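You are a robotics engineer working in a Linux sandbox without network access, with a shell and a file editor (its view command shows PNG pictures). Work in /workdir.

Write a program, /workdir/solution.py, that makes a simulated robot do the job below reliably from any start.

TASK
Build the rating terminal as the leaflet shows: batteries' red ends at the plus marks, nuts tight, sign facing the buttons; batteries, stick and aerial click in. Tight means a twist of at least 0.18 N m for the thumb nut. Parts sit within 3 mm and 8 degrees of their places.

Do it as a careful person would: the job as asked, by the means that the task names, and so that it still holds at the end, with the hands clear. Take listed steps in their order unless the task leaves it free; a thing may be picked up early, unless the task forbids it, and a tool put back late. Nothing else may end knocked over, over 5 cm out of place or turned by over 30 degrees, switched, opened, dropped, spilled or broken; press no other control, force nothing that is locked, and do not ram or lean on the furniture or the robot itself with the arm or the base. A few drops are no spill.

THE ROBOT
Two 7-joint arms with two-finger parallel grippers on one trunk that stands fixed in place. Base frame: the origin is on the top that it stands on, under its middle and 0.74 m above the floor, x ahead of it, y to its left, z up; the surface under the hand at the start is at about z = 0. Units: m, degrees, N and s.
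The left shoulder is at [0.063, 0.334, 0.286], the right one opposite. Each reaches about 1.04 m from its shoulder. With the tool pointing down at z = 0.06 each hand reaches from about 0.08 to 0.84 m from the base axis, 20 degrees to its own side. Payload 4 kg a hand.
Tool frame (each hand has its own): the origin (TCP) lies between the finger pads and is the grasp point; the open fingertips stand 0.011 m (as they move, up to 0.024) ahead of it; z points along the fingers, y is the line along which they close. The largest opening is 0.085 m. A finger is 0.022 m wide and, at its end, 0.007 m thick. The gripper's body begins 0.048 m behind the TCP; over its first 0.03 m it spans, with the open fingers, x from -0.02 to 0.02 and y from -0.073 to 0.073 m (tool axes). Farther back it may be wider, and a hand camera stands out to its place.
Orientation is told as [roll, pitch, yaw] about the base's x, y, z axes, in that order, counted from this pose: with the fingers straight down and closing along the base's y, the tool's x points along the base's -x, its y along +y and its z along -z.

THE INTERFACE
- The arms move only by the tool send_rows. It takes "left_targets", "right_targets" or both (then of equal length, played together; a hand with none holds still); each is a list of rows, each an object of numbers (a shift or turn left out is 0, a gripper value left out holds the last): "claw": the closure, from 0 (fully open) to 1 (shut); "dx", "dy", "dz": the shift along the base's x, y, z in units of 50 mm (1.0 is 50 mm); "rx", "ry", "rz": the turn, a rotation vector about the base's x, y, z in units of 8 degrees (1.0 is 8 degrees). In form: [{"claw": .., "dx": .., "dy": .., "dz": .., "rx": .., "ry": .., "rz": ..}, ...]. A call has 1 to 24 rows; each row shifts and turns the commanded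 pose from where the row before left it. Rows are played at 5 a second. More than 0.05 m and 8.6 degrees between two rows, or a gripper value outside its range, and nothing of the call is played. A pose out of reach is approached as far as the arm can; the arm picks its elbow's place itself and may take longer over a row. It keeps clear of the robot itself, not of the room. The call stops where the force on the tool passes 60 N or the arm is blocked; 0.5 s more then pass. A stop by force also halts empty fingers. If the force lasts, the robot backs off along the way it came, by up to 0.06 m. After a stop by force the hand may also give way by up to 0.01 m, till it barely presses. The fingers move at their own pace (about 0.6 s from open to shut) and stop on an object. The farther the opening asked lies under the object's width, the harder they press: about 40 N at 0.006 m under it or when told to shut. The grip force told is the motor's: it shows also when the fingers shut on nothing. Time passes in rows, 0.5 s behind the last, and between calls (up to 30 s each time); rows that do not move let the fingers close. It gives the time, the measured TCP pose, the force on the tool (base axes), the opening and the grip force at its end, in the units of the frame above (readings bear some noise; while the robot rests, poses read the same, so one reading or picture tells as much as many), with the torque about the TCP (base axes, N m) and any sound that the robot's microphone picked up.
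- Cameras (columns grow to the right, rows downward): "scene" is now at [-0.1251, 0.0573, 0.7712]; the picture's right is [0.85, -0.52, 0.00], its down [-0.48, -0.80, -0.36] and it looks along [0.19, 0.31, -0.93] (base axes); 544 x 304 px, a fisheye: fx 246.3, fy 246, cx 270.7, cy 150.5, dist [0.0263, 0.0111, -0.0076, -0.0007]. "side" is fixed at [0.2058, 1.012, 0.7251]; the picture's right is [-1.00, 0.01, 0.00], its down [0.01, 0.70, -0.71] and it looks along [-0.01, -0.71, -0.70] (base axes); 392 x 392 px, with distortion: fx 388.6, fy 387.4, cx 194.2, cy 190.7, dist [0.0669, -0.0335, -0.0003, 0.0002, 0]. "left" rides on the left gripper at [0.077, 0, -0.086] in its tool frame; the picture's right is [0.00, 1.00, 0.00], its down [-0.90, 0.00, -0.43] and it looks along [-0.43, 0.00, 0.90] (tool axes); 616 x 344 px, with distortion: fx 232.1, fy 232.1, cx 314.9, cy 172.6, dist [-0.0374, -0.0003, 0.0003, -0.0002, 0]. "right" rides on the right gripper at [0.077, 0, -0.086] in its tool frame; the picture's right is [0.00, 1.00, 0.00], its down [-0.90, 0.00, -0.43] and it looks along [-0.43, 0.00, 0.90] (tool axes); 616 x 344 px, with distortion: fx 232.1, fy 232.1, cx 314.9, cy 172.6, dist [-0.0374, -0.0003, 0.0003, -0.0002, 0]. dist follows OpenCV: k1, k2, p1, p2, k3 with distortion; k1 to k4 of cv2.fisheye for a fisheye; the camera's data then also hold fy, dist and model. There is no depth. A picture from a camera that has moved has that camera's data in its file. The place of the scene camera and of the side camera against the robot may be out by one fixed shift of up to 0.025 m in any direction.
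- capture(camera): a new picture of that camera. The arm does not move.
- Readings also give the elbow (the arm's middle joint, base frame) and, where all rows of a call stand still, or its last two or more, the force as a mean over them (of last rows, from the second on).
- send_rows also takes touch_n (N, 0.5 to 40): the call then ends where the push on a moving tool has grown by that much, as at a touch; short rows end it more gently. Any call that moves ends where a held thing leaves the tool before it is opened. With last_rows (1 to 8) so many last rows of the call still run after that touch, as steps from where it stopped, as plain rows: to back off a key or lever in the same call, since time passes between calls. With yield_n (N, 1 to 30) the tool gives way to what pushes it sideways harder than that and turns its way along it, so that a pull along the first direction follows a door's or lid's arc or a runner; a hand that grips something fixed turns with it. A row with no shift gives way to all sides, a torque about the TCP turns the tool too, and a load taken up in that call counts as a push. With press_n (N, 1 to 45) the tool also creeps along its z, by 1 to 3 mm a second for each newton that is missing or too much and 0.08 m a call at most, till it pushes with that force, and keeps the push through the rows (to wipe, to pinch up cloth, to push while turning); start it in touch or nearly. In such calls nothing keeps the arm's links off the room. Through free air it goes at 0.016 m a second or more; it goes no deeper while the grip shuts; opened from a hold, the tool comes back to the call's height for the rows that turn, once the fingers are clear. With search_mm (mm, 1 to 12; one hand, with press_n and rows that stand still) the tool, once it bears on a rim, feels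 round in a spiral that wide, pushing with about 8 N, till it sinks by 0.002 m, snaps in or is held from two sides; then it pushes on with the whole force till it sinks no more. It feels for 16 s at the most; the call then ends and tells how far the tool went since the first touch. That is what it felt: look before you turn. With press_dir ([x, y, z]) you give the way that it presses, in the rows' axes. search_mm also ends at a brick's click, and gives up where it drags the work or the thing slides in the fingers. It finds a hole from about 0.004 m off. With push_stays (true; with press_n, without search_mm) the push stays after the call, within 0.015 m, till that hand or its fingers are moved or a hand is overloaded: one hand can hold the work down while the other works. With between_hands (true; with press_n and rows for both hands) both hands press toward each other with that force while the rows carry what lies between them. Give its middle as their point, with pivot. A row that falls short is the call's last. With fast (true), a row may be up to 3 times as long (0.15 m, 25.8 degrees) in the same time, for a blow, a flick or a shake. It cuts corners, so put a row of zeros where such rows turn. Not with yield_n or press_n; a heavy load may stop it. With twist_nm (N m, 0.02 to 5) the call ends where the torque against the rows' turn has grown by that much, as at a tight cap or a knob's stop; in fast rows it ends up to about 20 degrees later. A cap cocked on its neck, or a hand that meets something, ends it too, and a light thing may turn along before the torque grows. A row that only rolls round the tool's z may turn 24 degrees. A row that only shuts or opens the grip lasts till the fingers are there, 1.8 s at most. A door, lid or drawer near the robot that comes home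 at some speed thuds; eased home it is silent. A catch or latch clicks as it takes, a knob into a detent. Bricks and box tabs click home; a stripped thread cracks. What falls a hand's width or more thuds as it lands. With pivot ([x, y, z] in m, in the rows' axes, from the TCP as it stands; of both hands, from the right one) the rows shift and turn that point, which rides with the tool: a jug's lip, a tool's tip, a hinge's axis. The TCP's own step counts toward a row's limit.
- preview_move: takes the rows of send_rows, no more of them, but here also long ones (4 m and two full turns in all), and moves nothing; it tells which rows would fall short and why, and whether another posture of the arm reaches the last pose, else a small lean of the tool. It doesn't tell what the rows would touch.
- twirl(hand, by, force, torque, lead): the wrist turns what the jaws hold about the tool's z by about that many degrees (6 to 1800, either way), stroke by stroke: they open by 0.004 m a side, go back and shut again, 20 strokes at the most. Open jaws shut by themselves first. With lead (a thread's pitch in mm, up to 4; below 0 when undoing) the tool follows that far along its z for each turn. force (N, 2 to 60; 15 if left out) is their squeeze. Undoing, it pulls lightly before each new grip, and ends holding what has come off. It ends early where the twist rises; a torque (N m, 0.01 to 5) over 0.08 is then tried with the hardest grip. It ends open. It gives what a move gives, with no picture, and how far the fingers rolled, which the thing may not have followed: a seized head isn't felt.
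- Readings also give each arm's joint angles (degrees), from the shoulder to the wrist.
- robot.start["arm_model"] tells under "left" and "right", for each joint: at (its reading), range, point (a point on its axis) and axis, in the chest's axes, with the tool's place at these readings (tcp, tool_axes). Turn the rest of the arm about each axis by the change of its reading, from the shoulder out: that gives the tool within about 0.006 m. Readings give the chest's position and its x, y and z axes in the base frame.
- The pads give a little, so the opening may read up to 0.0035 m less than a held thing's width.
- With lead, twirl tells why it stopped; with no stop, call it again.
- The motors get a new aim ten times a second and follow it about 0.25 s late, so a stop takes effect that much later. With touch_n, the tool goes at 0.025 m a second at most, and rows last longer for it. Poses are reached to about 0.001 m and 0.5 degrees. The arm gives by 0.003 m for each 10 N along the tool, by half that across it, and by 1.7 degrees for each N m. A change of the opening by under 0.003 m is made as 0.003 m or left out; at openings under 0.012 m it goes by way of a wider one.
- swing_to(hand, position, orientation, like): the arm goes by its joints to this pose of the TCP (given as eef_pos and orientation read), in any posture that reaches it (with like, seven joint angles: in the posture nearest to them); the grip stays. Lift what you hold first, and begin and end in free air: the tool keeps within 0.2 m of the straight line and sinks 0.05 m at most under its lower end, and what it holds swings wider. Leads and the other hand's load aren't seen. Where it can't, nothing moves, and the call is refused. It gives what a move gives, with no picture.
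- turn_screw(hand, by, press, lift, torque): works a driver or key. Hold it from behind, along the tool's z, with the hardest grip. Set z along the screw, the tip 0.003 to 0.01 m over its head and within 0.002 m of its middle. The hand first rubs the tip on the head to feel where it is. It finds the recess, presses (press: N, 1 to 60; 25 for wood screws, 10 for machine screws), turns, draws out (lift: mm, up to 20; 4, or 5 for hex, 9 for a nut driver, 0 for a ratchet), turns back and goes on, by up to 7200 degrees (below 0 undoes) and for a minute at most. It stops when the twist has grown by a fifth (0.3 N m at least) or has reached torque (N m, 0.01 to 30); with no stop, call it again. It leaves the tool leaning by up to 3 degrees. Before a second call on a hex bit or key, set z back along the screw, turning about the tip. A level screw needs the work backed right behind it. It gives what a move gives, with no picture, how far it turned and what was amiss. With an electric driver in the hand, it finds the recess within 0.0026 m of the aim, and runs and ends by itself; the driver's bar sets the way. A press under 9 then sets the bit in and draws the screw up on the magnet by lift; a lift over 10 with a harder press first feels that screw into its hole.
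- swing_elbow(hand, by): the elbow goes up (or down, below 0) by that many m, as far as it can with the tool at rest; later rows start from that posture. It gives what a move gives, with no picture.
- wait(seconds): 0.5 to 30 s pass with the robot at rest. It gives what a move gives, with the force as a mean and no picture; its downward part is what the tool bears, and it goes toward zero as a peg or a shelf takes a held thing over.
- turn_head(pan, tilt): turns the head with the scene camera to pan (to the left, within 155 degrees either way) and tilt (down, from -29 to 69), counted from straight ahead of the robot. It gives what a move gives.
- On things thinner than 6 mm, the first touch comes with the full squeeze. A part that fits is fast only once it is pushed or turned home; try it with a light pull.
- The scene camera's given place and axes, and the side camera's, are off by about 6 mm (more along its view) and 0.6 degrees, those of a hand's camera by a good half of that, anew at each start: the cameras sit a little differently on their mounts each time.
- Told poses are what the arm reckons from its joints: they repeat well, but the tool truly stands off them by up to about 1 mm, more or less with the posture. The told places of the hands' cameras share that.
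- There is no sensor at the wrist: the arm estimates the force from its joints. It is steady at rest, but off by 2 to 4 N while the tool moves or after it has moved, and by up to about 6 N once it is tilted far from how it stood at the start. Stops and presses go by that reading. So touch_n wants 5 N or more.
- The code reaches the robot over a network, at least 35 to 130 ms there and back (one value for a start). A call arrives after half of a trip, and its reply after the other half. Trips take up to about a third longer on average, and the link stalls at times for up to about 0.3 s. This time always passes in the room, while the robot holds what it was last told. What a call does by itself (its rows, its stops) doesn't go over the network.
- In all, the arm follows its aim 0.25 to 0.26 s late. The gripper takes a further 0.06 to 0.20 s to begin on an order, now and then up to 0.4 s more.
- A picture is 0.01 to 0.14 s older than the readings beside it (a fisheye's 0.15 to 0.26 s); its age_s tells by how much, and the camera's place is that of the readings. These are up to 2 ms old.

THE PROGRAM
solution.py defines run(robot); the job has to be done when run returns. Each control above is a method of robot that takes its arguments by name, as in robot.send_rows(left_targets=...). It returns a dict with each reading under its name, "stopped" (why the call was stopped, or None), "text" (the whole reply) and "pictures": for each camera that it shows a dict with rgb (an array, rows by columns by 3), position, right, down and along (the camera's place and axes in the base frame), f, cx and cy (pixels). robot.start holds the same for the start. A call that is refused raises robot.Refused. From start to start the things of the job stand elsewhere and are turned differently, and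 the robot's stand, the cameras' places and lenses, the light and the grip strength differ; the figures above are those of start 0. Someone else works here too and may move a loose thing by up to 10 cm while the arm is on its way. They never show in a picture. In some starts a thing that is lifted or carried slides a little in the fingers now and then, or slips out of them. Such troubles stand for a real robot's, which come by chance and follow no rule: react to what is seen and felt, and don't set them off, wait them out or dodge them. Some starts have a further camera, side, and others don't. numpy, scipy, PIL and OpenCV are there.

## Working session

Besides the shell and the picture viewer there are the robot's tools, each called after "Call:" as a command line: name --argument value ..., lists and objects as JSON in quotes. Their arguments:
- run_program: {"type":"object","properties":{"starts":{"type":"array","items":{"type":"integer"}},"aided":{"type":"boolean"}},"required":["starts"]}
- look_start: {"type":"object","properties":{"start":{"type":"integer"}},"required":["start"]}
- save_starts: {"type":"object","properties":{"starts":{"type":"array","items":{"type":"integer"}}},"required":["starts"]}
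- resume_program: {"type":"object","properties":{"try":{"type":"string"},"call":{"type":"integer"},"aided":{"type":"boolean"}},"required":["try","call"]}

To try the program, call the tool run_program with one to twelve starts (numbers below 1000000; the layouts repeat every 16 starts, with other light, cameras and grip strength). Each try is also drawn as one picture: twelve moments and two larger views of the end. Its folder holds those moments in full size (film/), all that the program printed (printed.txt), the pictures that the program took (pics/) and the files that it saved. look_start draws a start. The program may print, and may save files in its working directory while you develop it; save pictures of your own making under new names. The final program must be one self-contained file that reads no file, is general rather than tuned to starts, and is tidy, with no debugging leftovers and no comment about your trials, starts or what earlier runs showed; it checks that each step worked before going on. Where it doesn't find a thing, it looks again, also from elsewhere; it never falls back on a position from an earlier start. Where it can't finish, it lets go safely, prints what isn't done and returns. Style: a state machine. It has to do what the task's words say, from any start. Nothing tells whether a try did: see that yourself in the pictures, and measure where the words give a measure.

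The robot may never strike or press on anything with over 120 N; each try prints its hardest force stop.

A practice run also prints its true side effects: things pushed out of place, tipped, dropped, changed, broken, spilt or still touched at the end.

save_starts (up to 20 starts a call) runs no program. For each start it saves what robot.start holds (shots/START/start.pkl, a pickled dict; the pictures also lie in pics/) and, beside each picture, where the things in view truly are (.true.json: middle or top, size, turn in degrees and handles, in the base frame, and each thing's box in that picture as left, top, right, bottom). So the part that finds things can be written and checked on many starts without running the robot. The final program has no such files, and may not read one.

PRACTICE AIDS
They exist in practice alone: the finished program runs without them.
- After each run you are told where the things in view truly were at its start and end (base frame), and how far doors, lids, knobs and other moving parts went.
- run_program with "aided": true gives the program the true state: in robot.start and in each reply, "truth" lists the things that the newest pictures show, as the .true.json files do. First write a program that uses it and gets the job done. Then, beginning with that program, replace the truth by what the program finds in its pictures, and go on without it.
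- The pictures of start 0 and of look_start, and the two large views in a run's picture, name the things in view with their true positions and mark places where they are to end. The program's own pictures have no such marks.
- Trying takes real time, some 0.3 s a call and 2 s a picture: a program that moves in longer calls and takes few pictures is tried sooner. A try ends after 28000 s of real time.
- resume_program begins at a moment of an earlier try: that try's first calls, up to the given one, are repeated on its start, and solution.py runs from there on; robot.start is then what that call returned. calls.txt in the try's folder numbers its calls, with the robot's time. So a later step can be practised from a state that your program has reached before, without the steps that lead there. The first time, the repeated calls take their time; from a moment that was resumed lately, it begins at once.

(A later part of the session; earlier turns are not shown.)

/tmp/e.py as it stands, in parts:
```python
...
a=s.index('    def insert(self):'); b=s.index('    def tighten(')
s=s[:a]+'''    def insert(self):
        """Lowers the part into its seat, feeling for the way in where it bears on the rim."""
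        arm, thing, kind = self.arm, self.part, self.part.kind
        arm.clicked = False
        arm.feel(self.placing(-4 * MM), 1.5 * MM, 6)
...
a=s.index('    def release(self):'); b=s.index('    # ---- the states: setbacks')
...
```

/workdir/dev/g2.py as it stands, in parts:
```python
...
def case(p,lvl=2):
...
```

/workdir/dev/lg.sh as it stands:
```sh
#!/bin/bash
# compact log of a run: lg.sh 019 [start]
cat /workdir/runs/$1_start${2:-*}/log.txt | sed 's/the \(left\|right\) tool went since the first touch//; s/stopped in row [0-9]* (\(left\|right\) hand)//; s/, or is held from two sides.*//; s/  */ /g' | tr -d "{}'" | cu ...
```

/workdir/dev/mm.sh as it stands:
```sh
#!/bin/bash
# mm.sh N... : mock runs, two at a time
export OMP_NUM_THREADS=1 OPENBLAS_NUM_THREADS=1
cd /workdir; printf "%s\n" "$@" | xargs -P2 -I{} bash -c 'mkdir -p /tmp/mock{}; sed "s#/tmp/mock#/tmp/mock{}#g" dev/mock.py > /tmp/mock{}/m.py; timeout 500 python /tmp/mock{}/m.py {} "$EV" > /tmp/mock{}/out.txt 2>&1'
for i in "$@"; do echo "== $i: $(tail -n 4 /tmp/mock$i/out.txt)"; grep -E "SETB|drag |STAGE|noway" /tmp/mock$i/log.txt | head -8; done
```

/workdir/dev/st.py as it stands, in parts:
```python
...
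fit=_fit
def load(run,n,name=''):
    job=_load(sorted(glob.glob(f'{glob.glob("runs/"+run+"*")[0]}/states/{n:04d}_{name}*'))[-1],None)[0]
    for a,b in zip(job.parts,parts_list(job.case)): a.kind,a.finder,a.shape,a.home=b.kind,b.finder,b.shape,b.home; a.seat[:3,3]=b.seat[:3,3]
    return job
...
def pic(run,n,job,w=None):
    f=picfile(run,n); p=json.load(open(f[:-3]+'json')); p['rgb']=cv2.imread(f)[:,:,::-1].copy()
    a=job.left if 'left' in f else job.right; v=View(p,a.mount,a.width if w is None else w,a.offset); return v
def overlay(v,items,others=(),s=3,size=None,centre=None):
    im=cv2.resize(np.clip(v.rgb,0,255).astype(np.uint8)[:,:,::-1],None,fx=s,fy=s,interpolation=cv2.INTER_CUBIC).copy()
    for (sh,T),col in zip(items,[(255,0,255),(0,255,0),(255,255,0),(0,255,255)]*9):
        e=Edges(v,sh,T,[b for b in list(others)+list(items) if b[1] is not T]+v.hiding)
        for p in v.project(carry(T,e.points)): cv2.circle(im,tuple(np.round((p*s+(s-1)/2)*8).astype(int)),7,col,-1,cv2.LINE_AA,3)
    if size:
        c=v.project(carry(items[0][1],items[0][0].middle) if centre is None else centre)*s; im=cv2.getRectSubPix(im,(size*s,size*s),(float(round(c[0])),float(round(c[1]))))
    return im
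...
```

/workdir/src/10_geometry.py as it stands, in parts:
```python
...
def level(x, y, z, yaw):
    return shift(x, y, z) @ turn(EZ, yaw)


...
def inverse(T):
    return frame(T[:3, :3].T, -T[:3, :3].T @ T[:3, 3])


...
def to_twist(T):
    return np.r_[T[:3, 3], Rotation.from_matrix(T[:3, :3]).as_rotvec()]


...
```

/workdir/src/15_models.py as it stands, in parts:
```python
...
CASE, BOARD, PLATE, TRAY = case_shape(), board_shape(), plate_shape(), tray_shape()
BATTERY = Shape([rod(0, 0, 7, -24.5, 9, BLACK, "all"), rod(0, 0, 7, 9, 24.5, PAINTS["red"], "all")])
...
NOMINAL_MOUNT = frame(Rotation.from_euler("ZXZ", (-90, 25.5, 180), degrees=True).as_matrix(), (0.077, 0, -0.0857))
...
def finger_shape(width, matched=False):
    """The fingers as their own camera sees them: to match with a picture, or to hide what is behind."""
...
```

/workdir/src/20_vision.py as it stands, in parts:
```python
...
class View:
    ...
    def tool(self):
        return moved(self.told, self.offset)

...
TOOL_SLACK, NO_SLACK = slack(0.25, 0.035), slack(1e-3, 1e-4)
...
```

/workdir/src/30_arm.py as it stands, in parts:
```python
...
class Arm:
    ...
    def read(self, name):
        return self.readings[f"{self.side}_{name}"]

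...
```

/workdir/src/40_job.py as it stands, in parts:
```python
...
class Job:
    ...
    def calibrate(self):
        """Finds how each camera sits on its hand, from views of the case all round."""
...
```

```bash
cd /workdir; cat /tmp/mm.txt | cut -c1-200; W=170 dev/lg.sh 029 1 | grep -v "swing" | sed -n '1,75p'
```

```text
== 0: Not done: sign (no grasp takes the sign further).
fitted 14 time 394.7999999999868
     noway right 13 ways [ 0.46 -0.29  0.33] 190 -> [0.32 0.26 0.14] 128 [   0.54   79.59    4.57    0.66   73.66 -118.45] [147. -16. 134.  89.  12.  80.  -5.]
     noway right 13 ways [ 0.46 -0.29  0.33] 190 -> [0.3  0.21 0.14] 128 [   0.54   79.59    4.57    0.61   65.71 -118.31] [147. -16. 134.  89.  12.  80.  -5.]
     noway right 13 ways [ 0.46 -0.29  0.33] 190 -> [0.28 0.16 0.14] 128 [   0.54   79.59    4.57    0.56   59.3  -118.16] [147. -16. 134.  89.  12.  80.  -5.]
     noway right 13 ways [ 0.46 -0.29  0.33] 190 -> [0.34 0.23 0.13] 128 [   0.54   79.59    4.57    0.61   59.67 -100.65] [147. -16. 134.  89.  12.  80.  -5.]
     noway right 13 ways [ 0.46 -0.29  0.33] 190 -> [0.32 0.28 0.14] 208 [  0.54  79.59   4.57   0.68  78.72 -38.89] [147. -16. 134.  89.  12.  80.  -5.]
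     noway right 13 ways [ 0.46 -0.29  0.33] 190 -> [0.3  0.23 0.14] 208 [  0.54  79.59   4.57   0.64  69.46 -38.8 ] [147. -16. 134.  89.  12.  80.  -5.]
     noway right 13 ways [ 0.46 -0.29  0.33] 190 -> [0.28 0.19 0.14] 208 [  0.54  79.59   4.57   0.59  62.39 -38.69] [147. -16. 134.  89.  12.  80.  -5.]
     noway right 13 ways [ 0.46 -0.29  0.33] 190 -> [0.31 0.2  0.13] 208 [  0.54  79.59   4.57   0.67  87.46 -31.14] [147. -16. 134.  89.  12.  80.  -5.]
== 1: The terminal is built.
fitted 15 time 341.5999999999895
     noway right 13 ways [ 0.46 -0.29  0.33] 190 -> [0.26 0.25 0.14] 133 [   0.54   79.59    4.57    0.64   69.55 -118.38] [147. -16. 133.  89.  12.  80.  -5.]
     noway right 13 ways [ 0.46 -0.29  0.33] 190 -> [0.24 0.2  0.14] 133 [   0.54   79.59    4.57    0.59   62.46 -118.24] [147. -16. 133.  89.  12.  80.  -5.]
     noway right 13 ways [ 0.46 -0.29  0.33] 190 -> [0.27 0.3  0.14] 133 [   0.54   79.59    4.57    0.68   78.85 -118.51] [147. -16. 133.  89.  12.  80.  -5.]
     noway right 13 ways [ 0.46 -0.29  0.33] 190 -> [0.23 0.16 0.14] 133 [   0.54   79.59    4.57    0.54   56.55 -118.07] [147. -16. 133.  89.  12.  80.  -5.]
     noway right 13 ways [ 0.46 -0.29  0.33] 190 -> [0.26 0.28 0.14] 213 [  0.54  79.59   4.57   0.66  73.84 -38.85] [147. -16. 133.  89.  12.  80.  -5.]
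     noway right 13 ways [ 0.46 -0.29  0.33] 190 -> [0.25 0.23 0.14] 213 [  0.54  79.59   4.57   0.61  65.85 -38.75] [147. -16. 133.  89.  12.  80.  -5.]
     noway right 13 ways [ 0.46 -0.29  0.33] 190 -> [0.23 0.18 0.14] 213 [  0.54  79.59   4.57   0.56  59.41 -38.63] [147. -16. 133.  89.  12.  80.  -5.]
     noway right 13 ways [ 0.46 -0.29  0.33] 190 -> [0.26 0.2  0.13] 213 [  0.54  79.59   4.57   0.65  82.98 -30.23] [147. -16. 133.  89.  12.  80.  -5.]
== 2: Not done: sign (no grasp takes the sign further).
fitted 14 time 401.199999999986
     noway right 13 ways [ 0.46 -0.29  0.33] 190 -> [0.27 0.18 0.14] 130 [   0.54   79.59    4.57    0.57   60.39 -118.19] [147. -16. 133.  89.  12.  80.  -5.]
     noway right 13 ways [ 0.46 -0.29  0.33] 190 -> [0.25 0.13 0.14] 130 [   0.54   79.59    4.57    0.52   54.78 -118.01] [147. -16. 133.  89.  12.  80.  -5.]
     noway right 13 ways [ 0.46 -0.29  0.33] 190 -> [0.28 0.22 0.14] 130 [   0.54   79.59    4.57    0.62   67.03 -118.34] [147. -16. 133.  89.  12.  80.  -5.]
     noway right 13 ways [ 0.46 -0.29  0.33] 190 -> [0.23 0.08 0.14] 130 [   0.54   79.59    4.57    0.48   49.9  -117.78] [147. -16. 133.  89.  12.  80.  -5.]
     noway right 13 ways [ 0.46 -0.29  0.33] 190 -> [0.27 0.2  0.14] 210 [  0.54  79.59   4.57   0.6   63.58 -38.71] [147. -16. 133.  89.  12.  80.  -5.]
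     noway right 13 ways [ 0.46 -0.29  0.33] 190 -> [0.25 0.16 0.14] 210 [  0.54  79.59   4.57   0.55  57.51 -38.59] [147. -16. 133.  89.  12.  80.  -5.]
     noway right 13 ways [ 0.46 -0.29  0.33] 190 -> [0.29 0.25 0.14] 210 [  0.54  79.59   4.57   0.64  70.95 -38.82] [147. -16. 133.  89.  12.  80.  -5.]
     noway right 13 ways [ 0.46 -0.29  0.33] 190 -> [0.24 0.11 0.14] 210 [  0.54  79.59   4.57   0.5   52.28 -38.44] [147. -16. 133.  89.  12.  80.  -5.]
== 3: The terminal is built.
fitted 15 time 357.5999999999893
     noway right 13 ways [ 0.46 -0.29  0.33] 190 -> [0.23 0.29 0.14] 136 [   0.54   79.59    4.57    0.67   75.33 -118.47] [147. -16. 133.  89.  12.  80.  -5.]
     noway right 13 ways [ 0.46 -0.29  0.33] 190 -> [0.27 0.32 0.13] 136 [   0.54   79.59    4.57    0.67   68.66 -104.59] [147. -16. 133.  89.  12.  80.  -5.]
     noway right 13 ways [ 0.46 -0.29  0.33] 190 -> [0.26 0.27 0.13] 136 [   0.54   79.59    4.57    0.62   60.87 -101.24] [147. -16. 133.  89.  12.  80.  -5.]
     noway right 13 ways [ 0.46 -0.29  0.33] 190 -> [0.23 0.29 0.18] 136 [   0.54   79.59    4.57    0.68   81.13 -118.47] [147. -16. 133.  89.  12.  80.  -5.]
     noway right 13 ways [ 0.46 -0.29  0.33] 190 -> [0.23 0.32 0.14] 216 [  0.54  79.59   4.57   0.69  80.8  -38.9 ] [147. -16. 133.  89.  12.  80.  -5.]
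     noway right 13 ways [ 0.46 -0.29  0.33] 190 -> [0.2  0.3  0.14] 216 [  0.54  79.59   4.57   0.61  54.22 -52.98] [147. -16. 133.  89.  12.  80.  -5.]
     noway right 13 ways [ 0.46 -0.29  0.33] 190 -> [0.23 0.33 0.14] 246 [ 0.54 79.59  4.57  0.7  81.88 -9.71] [147. -16. 133.  89.  12.  80.  -5.]
     noway right 13 ways [ 0.46 -0.29  0.33] 190 -> [0.24 0.39 0.14] 246 [  0.54  79.59   4.57   0.68  62.23 -12.63] [147. -16. 133.  89.  12.  80.  -5.]
== 4: The terminal is built.
fitted 15 time 398.39999999998685
     noway right 13 ways [ 0.46 -0.29  0.33] 190 -> [0.32 0.24 0.14] 127 [   0.54   79.59    4.57    0.65   71.36 -118.41] [147. -16. 133.  89.  12.  80.  -5.]
     noway right 13 ways [ 0.46 -0.29  0.33] 190 -> [0.3  0.19 0.14] 127 [   0.54   79.59    4.57    0.6    63.91 -118.28] [147. -16. 133.  89.  12.  80.  -5.]
     noway right 13 ways [ 0.46 -0.29  0.33] 190 -> [0.34 0.29 0.14] 127 [   0.54   79.59    4.57    0.69   81.49 -118.53] [147. -16. 133.  89.  12.  80.  -5.]
     noway right 13 ways [ 0.46 -0.29  0.33] 190 -> [0.28 0.15 0.14] 127 [   0.54   79.59    4.57    0.55   57.79 -118.11] [147. -16. 133.  89.  12.  80.  -5.]
     noway right 13 ways [ 0.46 -0.29  0.33] 190 -> [0.32 0.27 0.14] 207 [  0.54  79.59   4.57   0.67  75.96 -38.87] [147. -16. 133.  89.  12.  80.  -5.]
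     noway right 13 ways [ 0.46 -0.29  0.33] 190 -> [0.3  0.22 0.14] 207 [  0.54  79.59   4.57   0.62  67.46 -38.77] [147. -16. 133.  89.  12.  80.  -5.]
     noway right 13 ways [ 0.46 -0.29  0.33] 190 -> [0.28 0.17 0.14] 207 [  0.54  79.59   4.57   0.57  60.75 -38.66] [147. -16. 133.  89.  12.  80.  -5.]
     noway right 13 ways [ 0.46 -0.29  0.33] 190 -> [0.32 0.19 0.13] 207 [  0.54  79.59   4.57   0.66  84.94 -30.63] [147. -16. 133.  89.  12.  80.  -5.]
== 5: The terminal is built.
fitted 15 time 398.39999999998656
     noway right 13 ways [ 0.46 -0.29  0.33] 190 -> [0.33 0.2  0.14] 125 [   0.54   79.59    4.57    0.62   66.9  -118.34] [147. -16. 133.  89.  12.  80.  -5.]
     noway right 13 ways [ 0.46 -0.29  0.33] 190 -> [0.31 0.16 0.14] 125 [   0.54   79.59    4.57    0.57   60.29 -118.18] [147. -16. 133.  89.  12.  80.  -5.]
     noway right 13 ways [ 0.46 -0.29  0.33] 190 -> [0.35 0.25 0.14] 125 [   0.54   79.59    4.57    0.67   75.21 -118.47] [147. -16. 133.  89.  12.  80.  -5.]
     noway right 13 ways [ 0.46 -0.29  0.33] 190 -> [0.29 0.11 0.14] 125 [   0.54   79.59    4.57    0.52   54.69 -118.  ] [147. -16. 133.  89.  12.  80.  -5.]
     noway right 13 ways [ 0.46 -0.29  0.33] 190 -> [0.34 0.23 0.14] 205 [  0.54  79.59   4.57   0.64  70.8  -38.82] [147. -16. 133.  89.  12.  80.  -5.]
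     noway right 13 ways [ 0.46 -0.29  0.33] 190 -> [0.32 0.18 0.14] 205 [  0.54  79.59   4.57   0.59  63.46 -38.71] [147. -16. 133.  89.  12.  80.  -5.]
     noway right 13 ways [ 0.46 -0.29  0.33] 190 -> [0.36 0.27 0.14] 205 [  0.54  79.59   4.57   0.69  80.65 -38.9 ] [147. -16. 133.  89.  12.  80.  -5.]
     noway right 13 ways [ 0.46 -0.29  0.33] 190 -> [0.3  0.14 0.14] 205 [  0.54  79.59   4.57   0.55  57.4  -38.59] [147. -16. 133.  89.  12.  80.  -5.]
== 6: Not done: sign (no grasp takes the sign further).
fitted 14 time 335.79999999998984
     noway left 0 ways [ 0.3  -0.22  0.09] 179 -> [ 0.28 -0.01  0.07] 101 [  0.61  60.18  65.3    0.41  32.93 -22.7 ] [ 66.  50.  -1.  69.   1.  60. -66.]
  !! SETBACK the left arm has no way there
     noway left 0 ways [0.34 0.07 0.1 ] 191 -> [ 0.29 -0.25  0.14] 105 [ 0.4  36.36 53.09  0.65 72.08 -6.7 ] [ 47.  27.   6. 117.  -5.  36. -48.]
  !! SETBACK no grasp takes the sign further
  !! SETBACK no grasp takes the sign further
  !! SETBACK no grasp takes the sign further
  !! SETBACK no grasp takes the sign further
  !! SETBACK no grasp takes the sign further
== 7: Not done: sign (no grasp takes the sign further).
fitted 14 time 427.99999999998477
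     noway right 13 ways [ 0.46 -0.29  0.33] 190 -> [0.29 0.27 0.14] 131 [   0.54   79.59    4.57    0.67   74.97 -118.46] [147. -16. 133.  89.  12.  80.  -5.]
     noway right 13 ways [ 0.46 -0.29  0.33] 190 -> [0.27 0.23 0.14] 131 [   0.54   79.59    4.57    0.62   66.71 -118.33] [147. -16. 133.  89.  12.  80.  -5.]
     noway right 13 ways [ 0.46 -0.29  0.33] 190 -> [0.26 0.18 0.14] 131 [   0.54   79.59    4.57    0.57   60.13 -118.18] [147. -16. 133.  89.  12.  80.  -5.]
     noway right 13 ways [ 0.46 -0.29  0.33] 190 -> [0.31 0.25 0.13] 131 [   0.54   79.59    4.57    0.62   60.61 -101.11] [147. -16. 133.  89.  12.  80.  -5.]
     noway right 13 ways [ 0.46 -0.29  0.33] 190 -> [0.29 0.3  0.14] 211 [  0.54  79.59   4.57   0.69  80.35 -38.9 ] [147. -16. 133.  89.  12.  80.  -5.]
     noway right 13 ways [ 0.46 -0.29  0.33] 190 -> [0.28 0.25 0.14] 211 [  0.54  79.59   4.57   0.64  70.59 -38.81] [147. -16. 133.  89.  12.  80.  -5.]
     noway right 13 ways [ 0.46 -0.29  0.33] 190 -> [0.26 0.2  0.14] 211 [  0.54  79.59   4.57   0.59  63.3  -38.71] [147. -16. 133.  89.  12.  80.  -5.]
     noway right 13 ways [ 0.46 -0.29  0.33] 190 -> [0.29 0.22 0.13] 211 [  0.54  79.59   4.57   0.68  88.93 -31.42] [147. -16. 133.  89.  12.  80.  -5.]
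== 8: The terminal is built.
fitted 15 time 384.7999999999869
     noway right 13 ways [ 0.46 -0.29  0.33] 190 -> [0.26 0.15 0.14] 130 [   0.54   79.59    4.57    0.55   57.24 -118.09] [148. -16. 134.  89.  12.  80.  -4.]
     noway right 13 ways [ 0.46 -0.29  0.33] 190 -> [0.24 0.1  0.14] 130 [   0.54   79.59    4.57    0.5    52.05 -117.89] [148. -16. 134.  89.  12.  80.  -4.]
     noway right 13 ways [ 0.46 -0.29  0.33] 190 -> [0.28 0.2  0.14] 130 [   0.54   79.59    4.57    0.59   63.27 -118.26] [148. -16. 134.  89.  12.  80.  -4.]
     noway right 13 ways [ 0.46 -0.29  0.33] 190 -> [0.22 0.06 0.14] 130 [   0.54   79.59    4.57    0.45   47.51 -117.64] [148. -16. 134.  89.  12.  80.  -4.]
     noway right 13 ways [ 0.46 -0.29  0.33] 190 -> [0.26 0.18 0.14] 210 [  0.54  79.59   4.57   0.57  60.16 -38.65] [148. -16. 134.  89.  12.  80.  -4.]
     noway right 13 ways [ 0.46 -0.29  0.33] 190 -> [0.24 0.13 0.14] 210 [  0.54  79.59   4.57   0.52  54.58 -38.51] [148. -16. 134.  89.  12.  80.  -4.]
     noway right 13 ways [ 0.46 -0.29  0.33] 190 -> [0.28 0.22 0.14] 210 [  0.54  79.59   4.57   0.62  66.74 -38.76] [148. -16. 134.  89.  12.  80.  -4.]
     noway right 13 ways [ 0.46 -0.29  0.33] 190 -> [0.23 0.08 0.14] 210 [  0.54  79.59   4.57   0.47  49.72 -38.35] [148. -16. 134.  89.  12.  80.  -4.]
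== 9: The terminal is built.
fitted 15 time 389.79999999998665
     noway right 13 ways [ 0.46 -0.29  0.33] 190 -> [0.31 0.22 0.14] 128 [   0.54   79.59    4.57    0.62   67.58 -118.35] [147. -16. 134.  89.  12.  80.  -4.]
     noway right 13 ways [ 0.46 -0.29  0.33] 190 -> [0.29 0.17 0.14] 128 [   0.54   79.59    4.57    0.58   60.85 -118.2 ] [147. -16. 134.  89.  12.  80.  -4.]
     noway right 13 ways [ 0.46 -0.29  0.33] 190 -> [0.32 0.27 0.14] 128 [   0.54   79.59    4.57    0.67   76.12 -118.48] [147. -16. 134.  89.  12.  80.  -4.]
     noway right 13 ways [ 0.46 -0.29  0.33] 190 -> [0.27 0.13 0.14] 128 [   0.54   79.59    4.57    0.53   55.17 -118.02] [147. -16. 134.  89.  12.  80.  -4.]
     noway right 13 ways [ 0.46 -0.29  0.33] 190 -> [0.31 0.24 0.14] 208 [  0.54  79.59   4.57   0.65  71.57 -38.82] [147. -16. 134.  89.  12.  80.  -4.]
     noway right 13 ways [ 0.46 -0.29  0.33] 190 -> [0.29 0.2  0.14] 208 [  0.54  79.59   4.57   0.6   64.08 -38.72] [147. -16. 134.  89.  12.  80.  -4.]
     noway right 13 ways [ 0.46 -0.29  0.33] 190 -> [0.33 0.29 0.14] 208 [  0.54  79.59   4.57   0.7   81.81 -38.91] [147. -16. 134.  89.  12.  80.  -4.]
     noway right 13 ways [ 0.46 -0.29  0.33] 190 -> [0.27 0.15 0.14] 208 [  0.54  79.59   4.57   0.55  57.92 -38.6 ] [147. -16. 134.  89.  12.  80.  -4.]
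== 10: The terminal is built.
fitted 15 time 414.5999999999856
     noway right 13 ways [ 0.46 -0.29  0.33] 190 -> [0.24 0.24 0.14] 134 [   0.54   79.59    4.57    0.62   67.45 -118.35] [147. -16. 133.  89.  12.  80.  -5.]
     noway right 13 ways [ 0.46 -0.29  0.33] 190 -> [0.23 0.19 0.14] 134 [   0.54   79.59    4.57    0.57   60.74 -118.2 ] [147. -16. 133.  89.  12.  80.  -5.]
     noway right 13 ways [ 0.46 -0.29  0.33] 190 -> [0.25 0.29 0.14] 134 [   0.54   79.59    4.57    0.67   75.95 -118.47] [147. -16. 133.  89.  12.  80.  -5.]
     noway right 13 ways [ 0.46 -0.29  0.33] 190 -> [0.21 0.15 0.14] 134 [   0.54   79.59    4.57    0.53   55.08 -118.02] [147. -16. 133.  89.  12.  80.  -5.]
     noway right 13 ways [ 0.46 -0.29  0.33] 190 -> [0.24 0.27 0.14] 214 [  0.54  79.59   4.57   0.65  71.42 -38.82] [147. -16. 133.  89.  12.  80.  -5.]
     noway right 13 ways [ 0.46 -0.29  0.33] 190 -> [0.23 0.22 0.14] 214 [  0.54  79.59   4.57   0.6   63.96 -38.72] [147. -16. 133.  89.  12.  80.  -5.]
     noway right 13 ways [ 0.46 -0.29  0.33] 190 -> [0.26 0.32 0.14] 214 [  0.54  79.59   4.57   0.7   81.58 -38.91] [147. -16. 133.  89.  12.  80.  -5.]
     noway right 13 ways [ 0.46 -0.29  0.33] 190 -> [0.22 0.17 0.14] 214 [  0.54  79.59   4.57   0.55  57.82 -38.6 ] [147. -16. 133.  89.  12.  80.  -5.]
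== 11: The terminal is built.
fitted 15 time 335.39999999999014
     noway right 13 ways [ 0.46 -0.29  0.33] 190 -> [0.28 0.25 0.14] 131 [   0.54   79.59    4.57    0.64   70.31 -118.4 ] [147. -16. 133.  89.  12.  80.  -5.]
     noway right 13 ways [ 0.46 -0.29  0.33] 190 -> [0.27 0.2  0.14] 131 [   0.54   79.59    4.57    0.59   63.07 -118.26] [147. -16. 133.  89.  12.  80.  -5.]
     noway right 13 ways [ 0.46 -0.29  0.33] 190 -> [0.3  0.29 0.14] 131 [   0.54   79.59    4.57    0.69   79.93 -118.52] [147. -16. 133.  89.  12.  80.  -5.]
     noway right 13 ways [ 0.46 -0.29  0.33] 190 -> [0.25 0.15 0.14] 131 [   0.54   79.59    4.57    0.54   57.07 -118.09] [147. -16. 133.  89.  12.  80.  -5.]
     noway right 13 ways [ 0.46 -0.29  0.33] 190 -> [0.29 0.27 0.14] 211 [  0.54  79.59   4.57   0.66  74.72 -38.86] [147. -16. 133.  89.  12.  80.  -5.]
     noway right 13 ways [ 0.46 -0.29  0.33] 190 -> [0.27 0.23 0.14] 211 [  0.54  79.59   4.57   0.62  66.52 -38.76] [147. -16. 133.  89.  12.  80.  -5.]
     noway right 13 ways [ 0.46 -0.29  0.33] 190 -> [0.25 0.18 0.14] 211 [  0.54  79.59   4.57   0.57  59.97 -38.65] [147. -16. 133.  89.  12.  80.  -5.]
     noway right 13 ways [ 0.46 -0.29  0.33] 190 -> [0.28 0.2  0.13] 211 [  0.54  79.59   4.57   0.65  83.79 -30.4 ] [147. -16. 133.  89.  12.  80.  -5.]
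== 12: The terminal is built.
fitted 15 time 383.7999999999879
     noway right 13 ways [ 0.46 -0.29  0.33] 190 -> [0.25 0.28 0.14] 134 [   0.54   79.59    4.57    0.66   73.74 -118.45] [148. -16. 135.  89.  11.  80.  -4.]
     noway right 13 ways [ 0.46 -0.29  0.33] 190 -> [0.24 0.23 0.14] 134 [   0.54   79.59    4.57    0.61   65.78 -118.31] [148. -16. 135.  89.  11.  80.  -4.]
     noway right 13 ways [ 0.46 -0.29  0.33] 190 -> [0.29 0.3  0.13] 134 [   0.54   79.59    4.57    0.66   67.17 -104.  ] [148. -16. 135.  89.  11.  80.  -4.]
     noway right 13 ways [ 0.46 -0.29  0.33] 190 -> [0.28 0.25 0.13] 134 [   0.54   79.59    4.57    0.61   59.74 -100.68] [148. -16. 135.  89.  11.  80.  -4.]
     noway right 13 ways [ 0.46 -0.29  0.33] 190 -> [0.26 0.3  0.14] 214 [  0.54  79.59   4.57   0.68  78.83 -38.89] [148. -16. 135.  89.  11.  80.  -4.]
     noway right 13 ways [ 0.46 -0.29  0.33] 190 -> [0.24 0.26 0.14] 214 [  0.54  79.59   4.57   0.64  69.54 -38.8 ] [148. -16. 135.  89.  11.  80.  -4.]
     noway right 13 ways [ 0.46 -0.29  0.33] 190 -> [0.24 0.33 0.14] 214 [  0.54  79.59   4.57   0.65  60.34 -50.87] [148. -16. 135.  89.  11.  80.  -4.]
     noway right 13 ways [ 0.46 -0.29  0.33] 190 -> [0.23 0.28 0.14] 214 [  0.54  79.59   4.57   0.6   53.12 -53.41] [148. -16. 135.  89.  11.  80.  -4.]
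== 13: Not done: thumb nut, thumb nut, memory stick, aerial, sign (no grasp takes the thumb nut further).
fitted 10 time 356.3999999999895
     noway right 13 ways [ 0.46 -0.29  0.33] 190 -> [0.29 0.25 0.14] 130 [   0.54   79.59    4.57    0.65   72.09 -118.42] [147. -16. 133.  89.  12.  80.  -5.]
     noway right 13 ways [ 0.46 -0.29  0.33] 190 -> [0.28 0.21 0.14] 130 [   0.54   79.59    4.57    0.6    64.49 -118.29] [147. -16. 133.  89.  12.  80.  -5.]
     noway right 13 ways [ 0.46 -0.29  0.33] 190 -> [0.26 0.16 0.14] 130 [   0.54   79.59    4.57    0.55   58.27 -118.13] [147. -16. 133.  89.  12.  80.  -5.]
     noway right 13 ways [ 0.46 -0.29  0.33] 190 -> [0.32 0.23 0.13] 130 [   0.54   79.59    4.57    0.6    58.54 -100.07] [147. -16. 133.  89.  12.  80.  -5.]
     noway right 13 ways [ 0.46 -0.29  0.33] 190 -> [0.3  0.28 0.14] 210 [  0.54  79.59   4.57   0.68  76.82 -38.88] [147. -16. 133.  89.  12.  80.  -5.]
     noway right 13 ways [ 0.46 -0.29  0.33] 190 -> [0.28 0.23 0.14] 210 [  0.54  79.59   4.57   0.63  68.09 -38.78] [147. -16. 133.  89.  12.  80.  -5.]
     noway right 13 ways [ 0.46 -0.29  0.33] 190 -> [0.26 0.19 0.14] 210 [  0.54  79.59   4.57   0.58  61.27 -38.67] [147. -16. 133.  89.  12.  80.  -5.]
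     noway right 13 ways [ 0.46 -0.29  0.33] 190 -> [0.29 0.2  0.13] 210 [  0.54  79.59   4.57   0.66  85.74 -30.79] [147. -16. 133.  89.  12.  80.  -5.]
== 14:   File "/workdir/solution.py", line 774, in votes
    seen, votes = zip(*self.ballots(points, tone))
    ^^^^^^^^^^^
ValueError: not enough values to unpack (expected 2, got 0)
     noway right 6 ways [ 0.42 -0.34  0.34] 0 -> [0.33 0.06 0.3 ] 180 [   0.51   80.1  -177.68    0.54   69.79  -65.62] [117. -38.  77.  95.  37.  95. 140.]
     noway right 6 ways [ 0.42 -0.34  0.34] 0 -> [ 0.2  -0.02  0.3 ] 180 [   0.51   80.1  -177.68    0.45   68.41  -80.67] [117. -38.  77.  95.  37.  95. 140.]
     noway right 6 ways [ 0.42 -0.34  0.34] 0 -> [ 0.33 -0.12  0.3 ] 180 [   0.51   80.1  -177.68    0.43   62.58  -49.44] [117. -38.  77.  95.  37.  95. 140.]
== 15: The terminal is built.
fitted 15 time 348.5999999999892
     noway right 13 ways [ 0.46 -0.29  0.33] 190 -> [0.29 0.24 0.14] 130 [   0.54   79.59    4.57    0.64   69.92 -118.39] [147. -16. 133.  89.  12.  80.  -5.]
     noway right 13 ways [ 0.46 -0.29  0.33] 190 -> [0.27 0.2  0.14] 130 [   0.54   79.59    4.57    0.59   62.75 -118.25] [147. -16. 133.  89.  12.  80.  -5.]
     noway right 13 ways [ 0.46 -0.29  0.33] 190 -> [0.3  0.29 0.14] 130 [   0.54   79.59    4.57    0.69   79.36 -118.51] [147. -16. 133.  89.  12.  80.  -5.]
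     noway right 13 ways [ 0.46 -0.29  0.33] 190 -> [0.25 0.15 0.14] 130 [   0.54   79.59    4.57    0.54   56.8  -118.08] [147. -16. 133.  89.  12.  80.  -5.]
     noway right 13 ways [ 0.46 -0.29  0.33] 190 -> [0.29 0.27 0.14] 210 [  0.54  79.59   4.57   0.66  74.26 -38.85] [147. -16. 133.  89.  12.  80.  -5.]
     noway right 13 ways [ 0.46 -0.29  0.33] 190 -> [0.27 0.22 0.14] 210 [  0.54  79.59   4.57   0.61  66.17 -38.76] [147. -16. 133.  89.  12.  80.  -5.]
     noway right 13 ways [ 0.46 -0.29  0.33] 190 -> [0.26 0.17 0.14] 210 [  0.54  79.59   4.57   0.57  59.68 -38.64] [147. -16. 133.  89.  12.  80.  -5.]
     noway right 13 ways [ 0.46 -0.29  0.33] 190 -> [0.29 0.19 0.13] 210 [  0.54  79.59   4.57   0.65  83.37 -30.31] [147. -16. 133.  89.  12.  80.  -5.]
[0 t=0.0] rise 
[2 t=1.8] survey 
 !! SETBACK the switch board was not found
 cpu 8
[42 t=45.0] recover 
[42 t=45.0] survey 
 noway right 13 ways [ 0.46 -0.27 0.33] 190 -> [0.35 0.1 0.3 ] 214 [ 0.54 79.72 1.19 0.55 65.04 -26.72] [152. -16. 134. 88. 12. 80. -8.]
 noway right 13 ways [ 0.46 -0.27 0.33] 190 -> [0.35 0.1 0.3 ] 214 [ 0.54 79.72 1.19 0.61 81.62 -21.83] [152. -16. 134. 88. 12. 80. -8.]
 noway right 13 ways [ 0.46 -0.27 0.33] 190 -> [0.35 0.1 0.3 ] 214 [ 0.54 79.72 1.19 0.49 47.7 -37.56] [152. -16. 134. 88. 12. 80. -8.]
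 cpu 7
[84 t=103.4] calibrate 
 left [-0.63 0.54 -2.38] [ 0.26 -0.05 0.46] [ 0. 0. -0.29]
 right [-1.57 -2.25 -2.63] [-0.01 0.76 0.11] [-0.41 -0.17 0.73]
[126 t=160.1] find_parts 
 tray [300.5 -22.29 13.84] tip0 | thumb nut [-4.5 78.3 5.2] t0
 case [244.24 267.3 22. ] tip0 | terminal case [ 0.8 -1.3 0. ] t0
 battery [343.52 70.57 18.3 ] tip90 | battery [ 1.5 -1.6 0.7] t0
 battery [121.9 115.8 5.89] tip90 | battery [0.1 0.2 1.1] t90
 battery [451.89 -46.71 6.05] tip90 | battery [3.1 0.7 1. ] t0
 switch board [308.15 558.42 17.99] tip0 | switch board [-0.1 -0.4 2. ] t0
 red button [82.61 -3.18 13.19] tip0 | one-star button [0.4 1.2 1.8] t0
 orange button [225.18 84.08 19.57] tip0 | two-star button [ 0.8 -1.1 0.4] t0
 yellow button [ 101.35 -159.95 14.58] tip0 | three-star button [-0.3 -1.1 0.4] t0
 teal button [222.48 32.99 19.98] tip0 | four-star button [1.5 0. 0. ] t0
 green button [220.39 -16.97 19.75] tip0 | five-star button [ 1.6 -0. 0.2] t0
 face plate [203.09 642.31 23.25] tip0 | face plate [-0.1 -0.3 0.8] t0
 thumb nut [ 231.38 -111.07 18.49] tip0 | thumb nut [0.6 1.1 0.5] t0
 thumb nut [295.6 57.22 18.43] tip0 | thumb nut [ 0.4 -1.2 0.6] t0
 memory stick [379.85 62.18 24.86] tip0 | memory stick [1.1 3.8 0.1] t0
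 aerial [ 371.05 -114.67 51.22] tip0 | aerial [0.9 0.7 0.8] t0
 sign [385.66 -24.52 49.39] tip0 | counter sign [0.3 0.5 0.6] t0
 cpu 10
[126 t=160.1] approach battery 
[133 t=177.5] pick [343.17 68.89 18.31] tip90 | battery [1.8 0.1 0.7] t0 
 move right seat cost 1.6 tilt 0,0 open 20,26 [ 0.7 75.29 20.2 ]
 #139 184.0 r 1  z 37.3 F [-0.3, -1.4, 2.0] w 0.014 43.9
 fit#140 held q=0.38 d [ 0.2 -0. 0. ] [ 0. -0. 1.5]
 fit#143 held q=0.34 d [-0.6 -0.5 -1. ] [-0. -1.7 -5.2]
 fit#146 held q=0.38 d [-0.4 -0.1 -0.7] [-0. -2. -0.1]
 fit#146 guide q=0.46 d [-0.1 5.5 -0.3] [-0. -0.1 -0.1]
 fit#149 held q=0.49 d [-0.1 0.1 -0.2] [-0. -0.3 1.7]
 fit#149 guide q=0.39 d [-0. 2.3 -0.1] [-0.1 -0.1 -0.3]
 !! SETBACK the case is not where it was
[149 t=193.3] recover 
 #150 197.1 r wait seconds: 1 z 51.2 F [0.4, -0.7, 1.5] w 0.014 43.3
[151 t=198.5] find_case 
 fit#158 held q=0.48 d [-0. 0.1 0.1] [ 0. -0.8 -2.8]
 fit#161 held q=0.34 d [-0.2 0. -0.2] [-0. -1.2 -0.8]
 fit#161 guide q=0.49 d [-0.1 3.4 -0.1] [-0. -0.2 -0.7]
 fit#163 held q=0.45 d [-1. -0.5 -2.2] [-0.2 0.9 1.1]
 fit#163 guide q=0.42 d [-0.5 0.8 -0.1] [-0.1 -0.2 -0.3]
 fit#165 held q=0.37 d [1. 0.3 2. ] [ 0. 0.1 -0.4]
 fit#165 guide q=0.33 d [-0.2 2. -0.1] [-0.1 -0.1 -0.1]
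 !! SETBACK the case is not where it was
 cpu 7
[165 t=215.8] recover 
 #166 219.8 r wait seconds: 1 z 45.0 F [0.2, -3.4, 3.8] w 0.014 44.2
[167 t=221.2] find_case 
 fit#176 held q=0.43 d [0.1 0. 0.4] [-0. -0.6 0.3]
 fit#179 held q=0.35 d [-0.3 0. -0.6] [-0. -1.3 -0.4]
 fit#179 guide q=0.47 d [-0.4 2.2 -0.1] [ 0. -0.1 -0.6]
 fit#181 held q=0.42 d [ 1.3 -0.1 2.6] [-0. -0. -0.2]
 fit#181 guide q=0.38 d [-0.4 1.9 -0.1] [-0.1 -0.1 -0.1]
 !! SETBACK the case is not where it was
 cpu 4
[181 t=237.4] recover 
 #182 241.3 r wait seconds: 1 z 50.8 F [-1.6, -1.5, 0.9] w 0.014 43.7
[183 t=242.6] find_case 
 fit#190 held q=0.51 d [-1. -0.1 -2. ] [-0. -0.9 0.2]
 fit#193 held q=0.39 d [-0.4 0. -0.9] [-0. -1.1 0.3]
 fit#193 guide q=0.55 d [-1. -1. 0.] [-0. 0.1 0.2]
 fit#195 held q=0.37 d [0.2 0. 0.2] [-0.1 -0.4 2.1]
 fit#195 guide q=0.38 d [-0.1 1.7 -0.1] [ 0.1 0. -0.2]
 !! SETBACK the case is not where it was
 cpu 4
```

```bash
cd /workdir; sed -i 's/| head -8; done/| cut -c1-150 | awk "!s[substr(\\$0,1,24)]++" | head -4; done/' dev/mm.sh; cat > /tmp/t.py <<'E'
exec(open('/workdir/dev/st.py').read())
job=load('029_start1',146,'') if 0 else load('029_start1',149,'recover')
ims=[]
for n in (146,149):
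    v=pic('029_start1',n,job,.014); ims.append(overlay(v,[(CASE,level(.245,.266,0,-88)),(BATTERY,v.tool@job.held)],s=2))
cv2.imwrite('/tmp/a.png',np.vstack(ims))
E
python /tmp/t.py
```

```text
Traceback (most recent call last):
  File "/tmp/t.py", line 2, in <module>
    job=load('029_start1',146,'') if 0 else load('029_start1',149,'recover')
                                            ~~~~^^^^^^^^^^^^^^^^^^^^^^^^^^^^
  File "<string>", line 9, in load
IndexError: list index out of range
```

View /tmp/a.png

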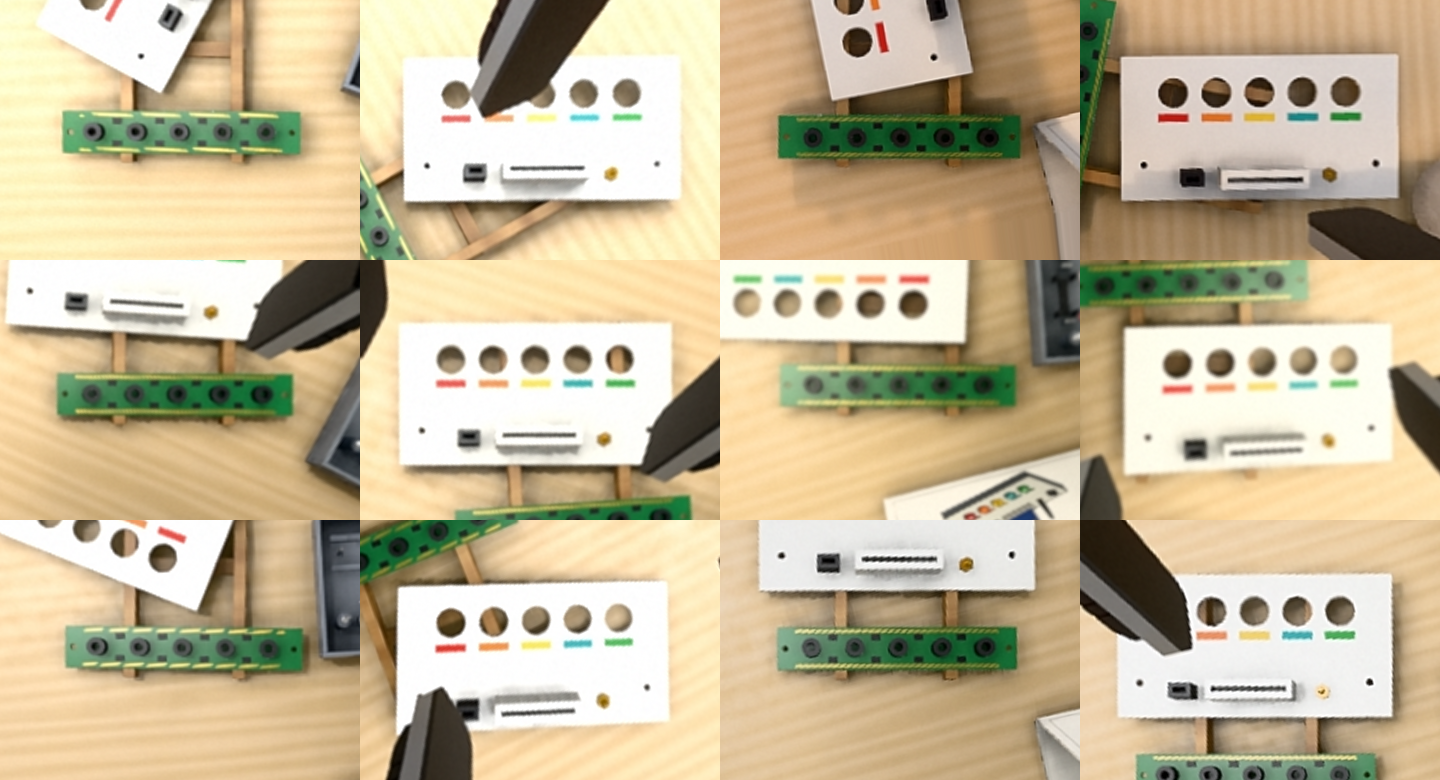

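```bash
cd /workdir; sed -i 's|glob.glob("runs/"+run+"\*")\[0\]|sorted(glob.glob("runs/"+run+"*"))[0]|g' dev/st.py; python /tmp/t.py && echo ok
```

```text
ok
```

View /tmp/a.png

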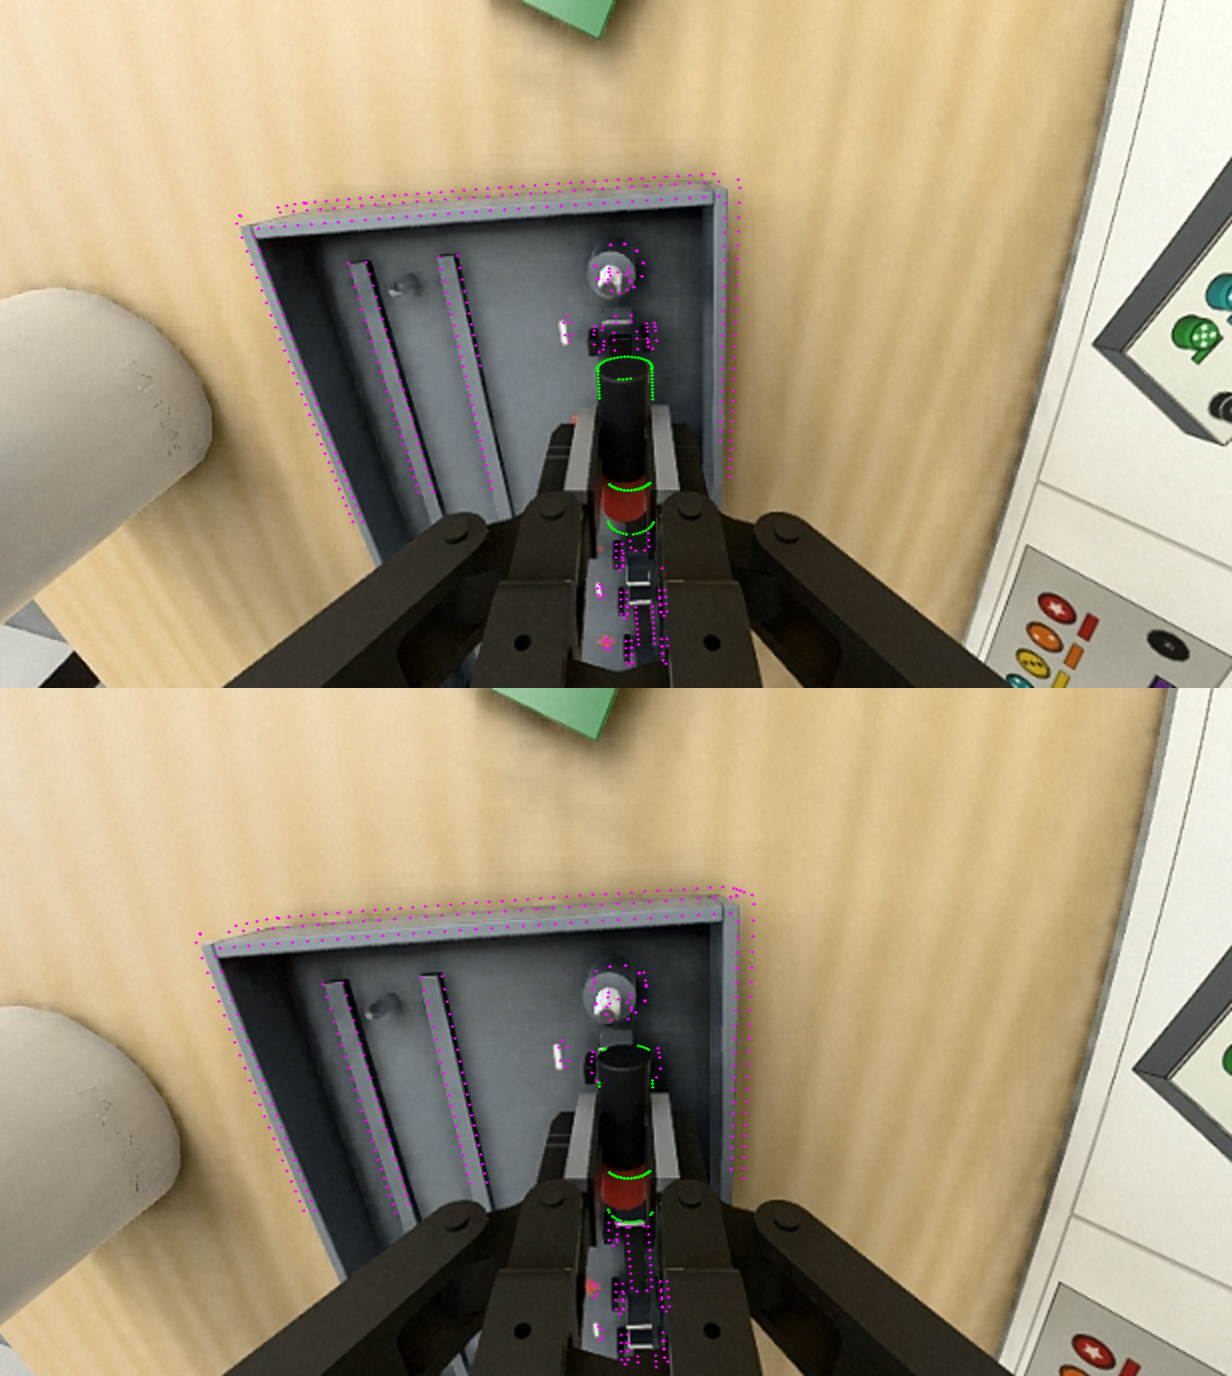

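```bash
cd /workdir; cat >> dev/st.py <<'E'
def calviews(run,side):
    d=sorted(glob.glob("runs/"+run+"*"))[0]; S=sorted(glob.glob(d+'/states/*')); a=int(os.path.basename([s for s in S if 'calibrate' in s][-1])[:4]); b=int(os.path.basename([s for s in S if 'find_parts' in s][-1])[:4])
    job=load(run,a,'calibrate'); caps=[int(l.split()[0]) for l in open(d+'/calls.txt') if 'capture' in l and side in l and a<int(l.split()[0])<=b]
    return job,[pic(run,n,job,w) for n,w in zip(caps,(.085,.03,.06,.015))]
E
cat > /tmp/t.py <<'E'
exec(open('/workdir/dev/st.py').read())
for run in('029_start1','029_start3','029_start12','029_start15'):
  for side in('left','right'):
    job,vs=calviews(run,side); T=job.case.pose
    for k in range(3):
        m,T=calibrate(vs,CASE,T,job.furniture); d=to_twist(inverse(NOMINAL_MOUNT)@m)
        for v in vs: v.mount=m
        q=[fit([v],CASE,T,job.furniture,NO_SLACK,(1.5,))[1] for v in vs]; qf=[fit([v],finger_shape(v.width,True),v.tool,[],NO_SLACK,(1.5,))[1] for v in vs]
        if k!=1: print(run,side,len(vs),d[:3]*1e3,np.degrees(d[3:]),T[:3,3]*1e3,np.array(q),np.array(qf),vs[0].f)
E
python /tmp/t.py
```

```text
Traceback (most recent call last):
  File "/tmp/t.py", line 6, in <module>
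    m,T=calibrate(vs,CASE,T,job.furniture); d=to_twist(inverse(NOMINAL_MOUNT)@m)
        ~~~~~~~~~^^^^^^^^^^^^^^^^^^^^^^^^^
  File "/workdir/src/20_vision.py", line 237, in calibrate
    mount, expected, about = views[0].mount, T, frame(None, T[:3, 3])
                             ~~~~~^^^
IndexError: list index out of range
```

```bash
cd /workdir; grep capture runs/029_start1/calls.txt | sed -n '15,25p' | cut -c1-100; ls runs/029_start1/states | head -8; ls runs/029_start1/pics | grep png | sed -n '18,28p' | tr '\n' ' '
```

```text
84 103.5 s capture
88 114.0 s capture
92 118.1 s capture
99 126.5 s capture
103 130.8 s capture
112 144.7 s capture
116 149.0 s capture
120 153.1 s capture
126 160.1 s capture
130 176.2 s capture
133 177.6 s capture
0002_survey.pkl
0042_recover.pkl
0042_survey.pkl
0048_noway.pk
0084_calibrate.pkl
0126_choose.pkl
0126_find_parts.pkl
0133_pick.pkl
093_left.png 100_left.png 105_left.png 110_left.png 118_left.png 122_left.png 133_right.png 138_right.png 142_right.png 149_right.png 154_right.png 
```

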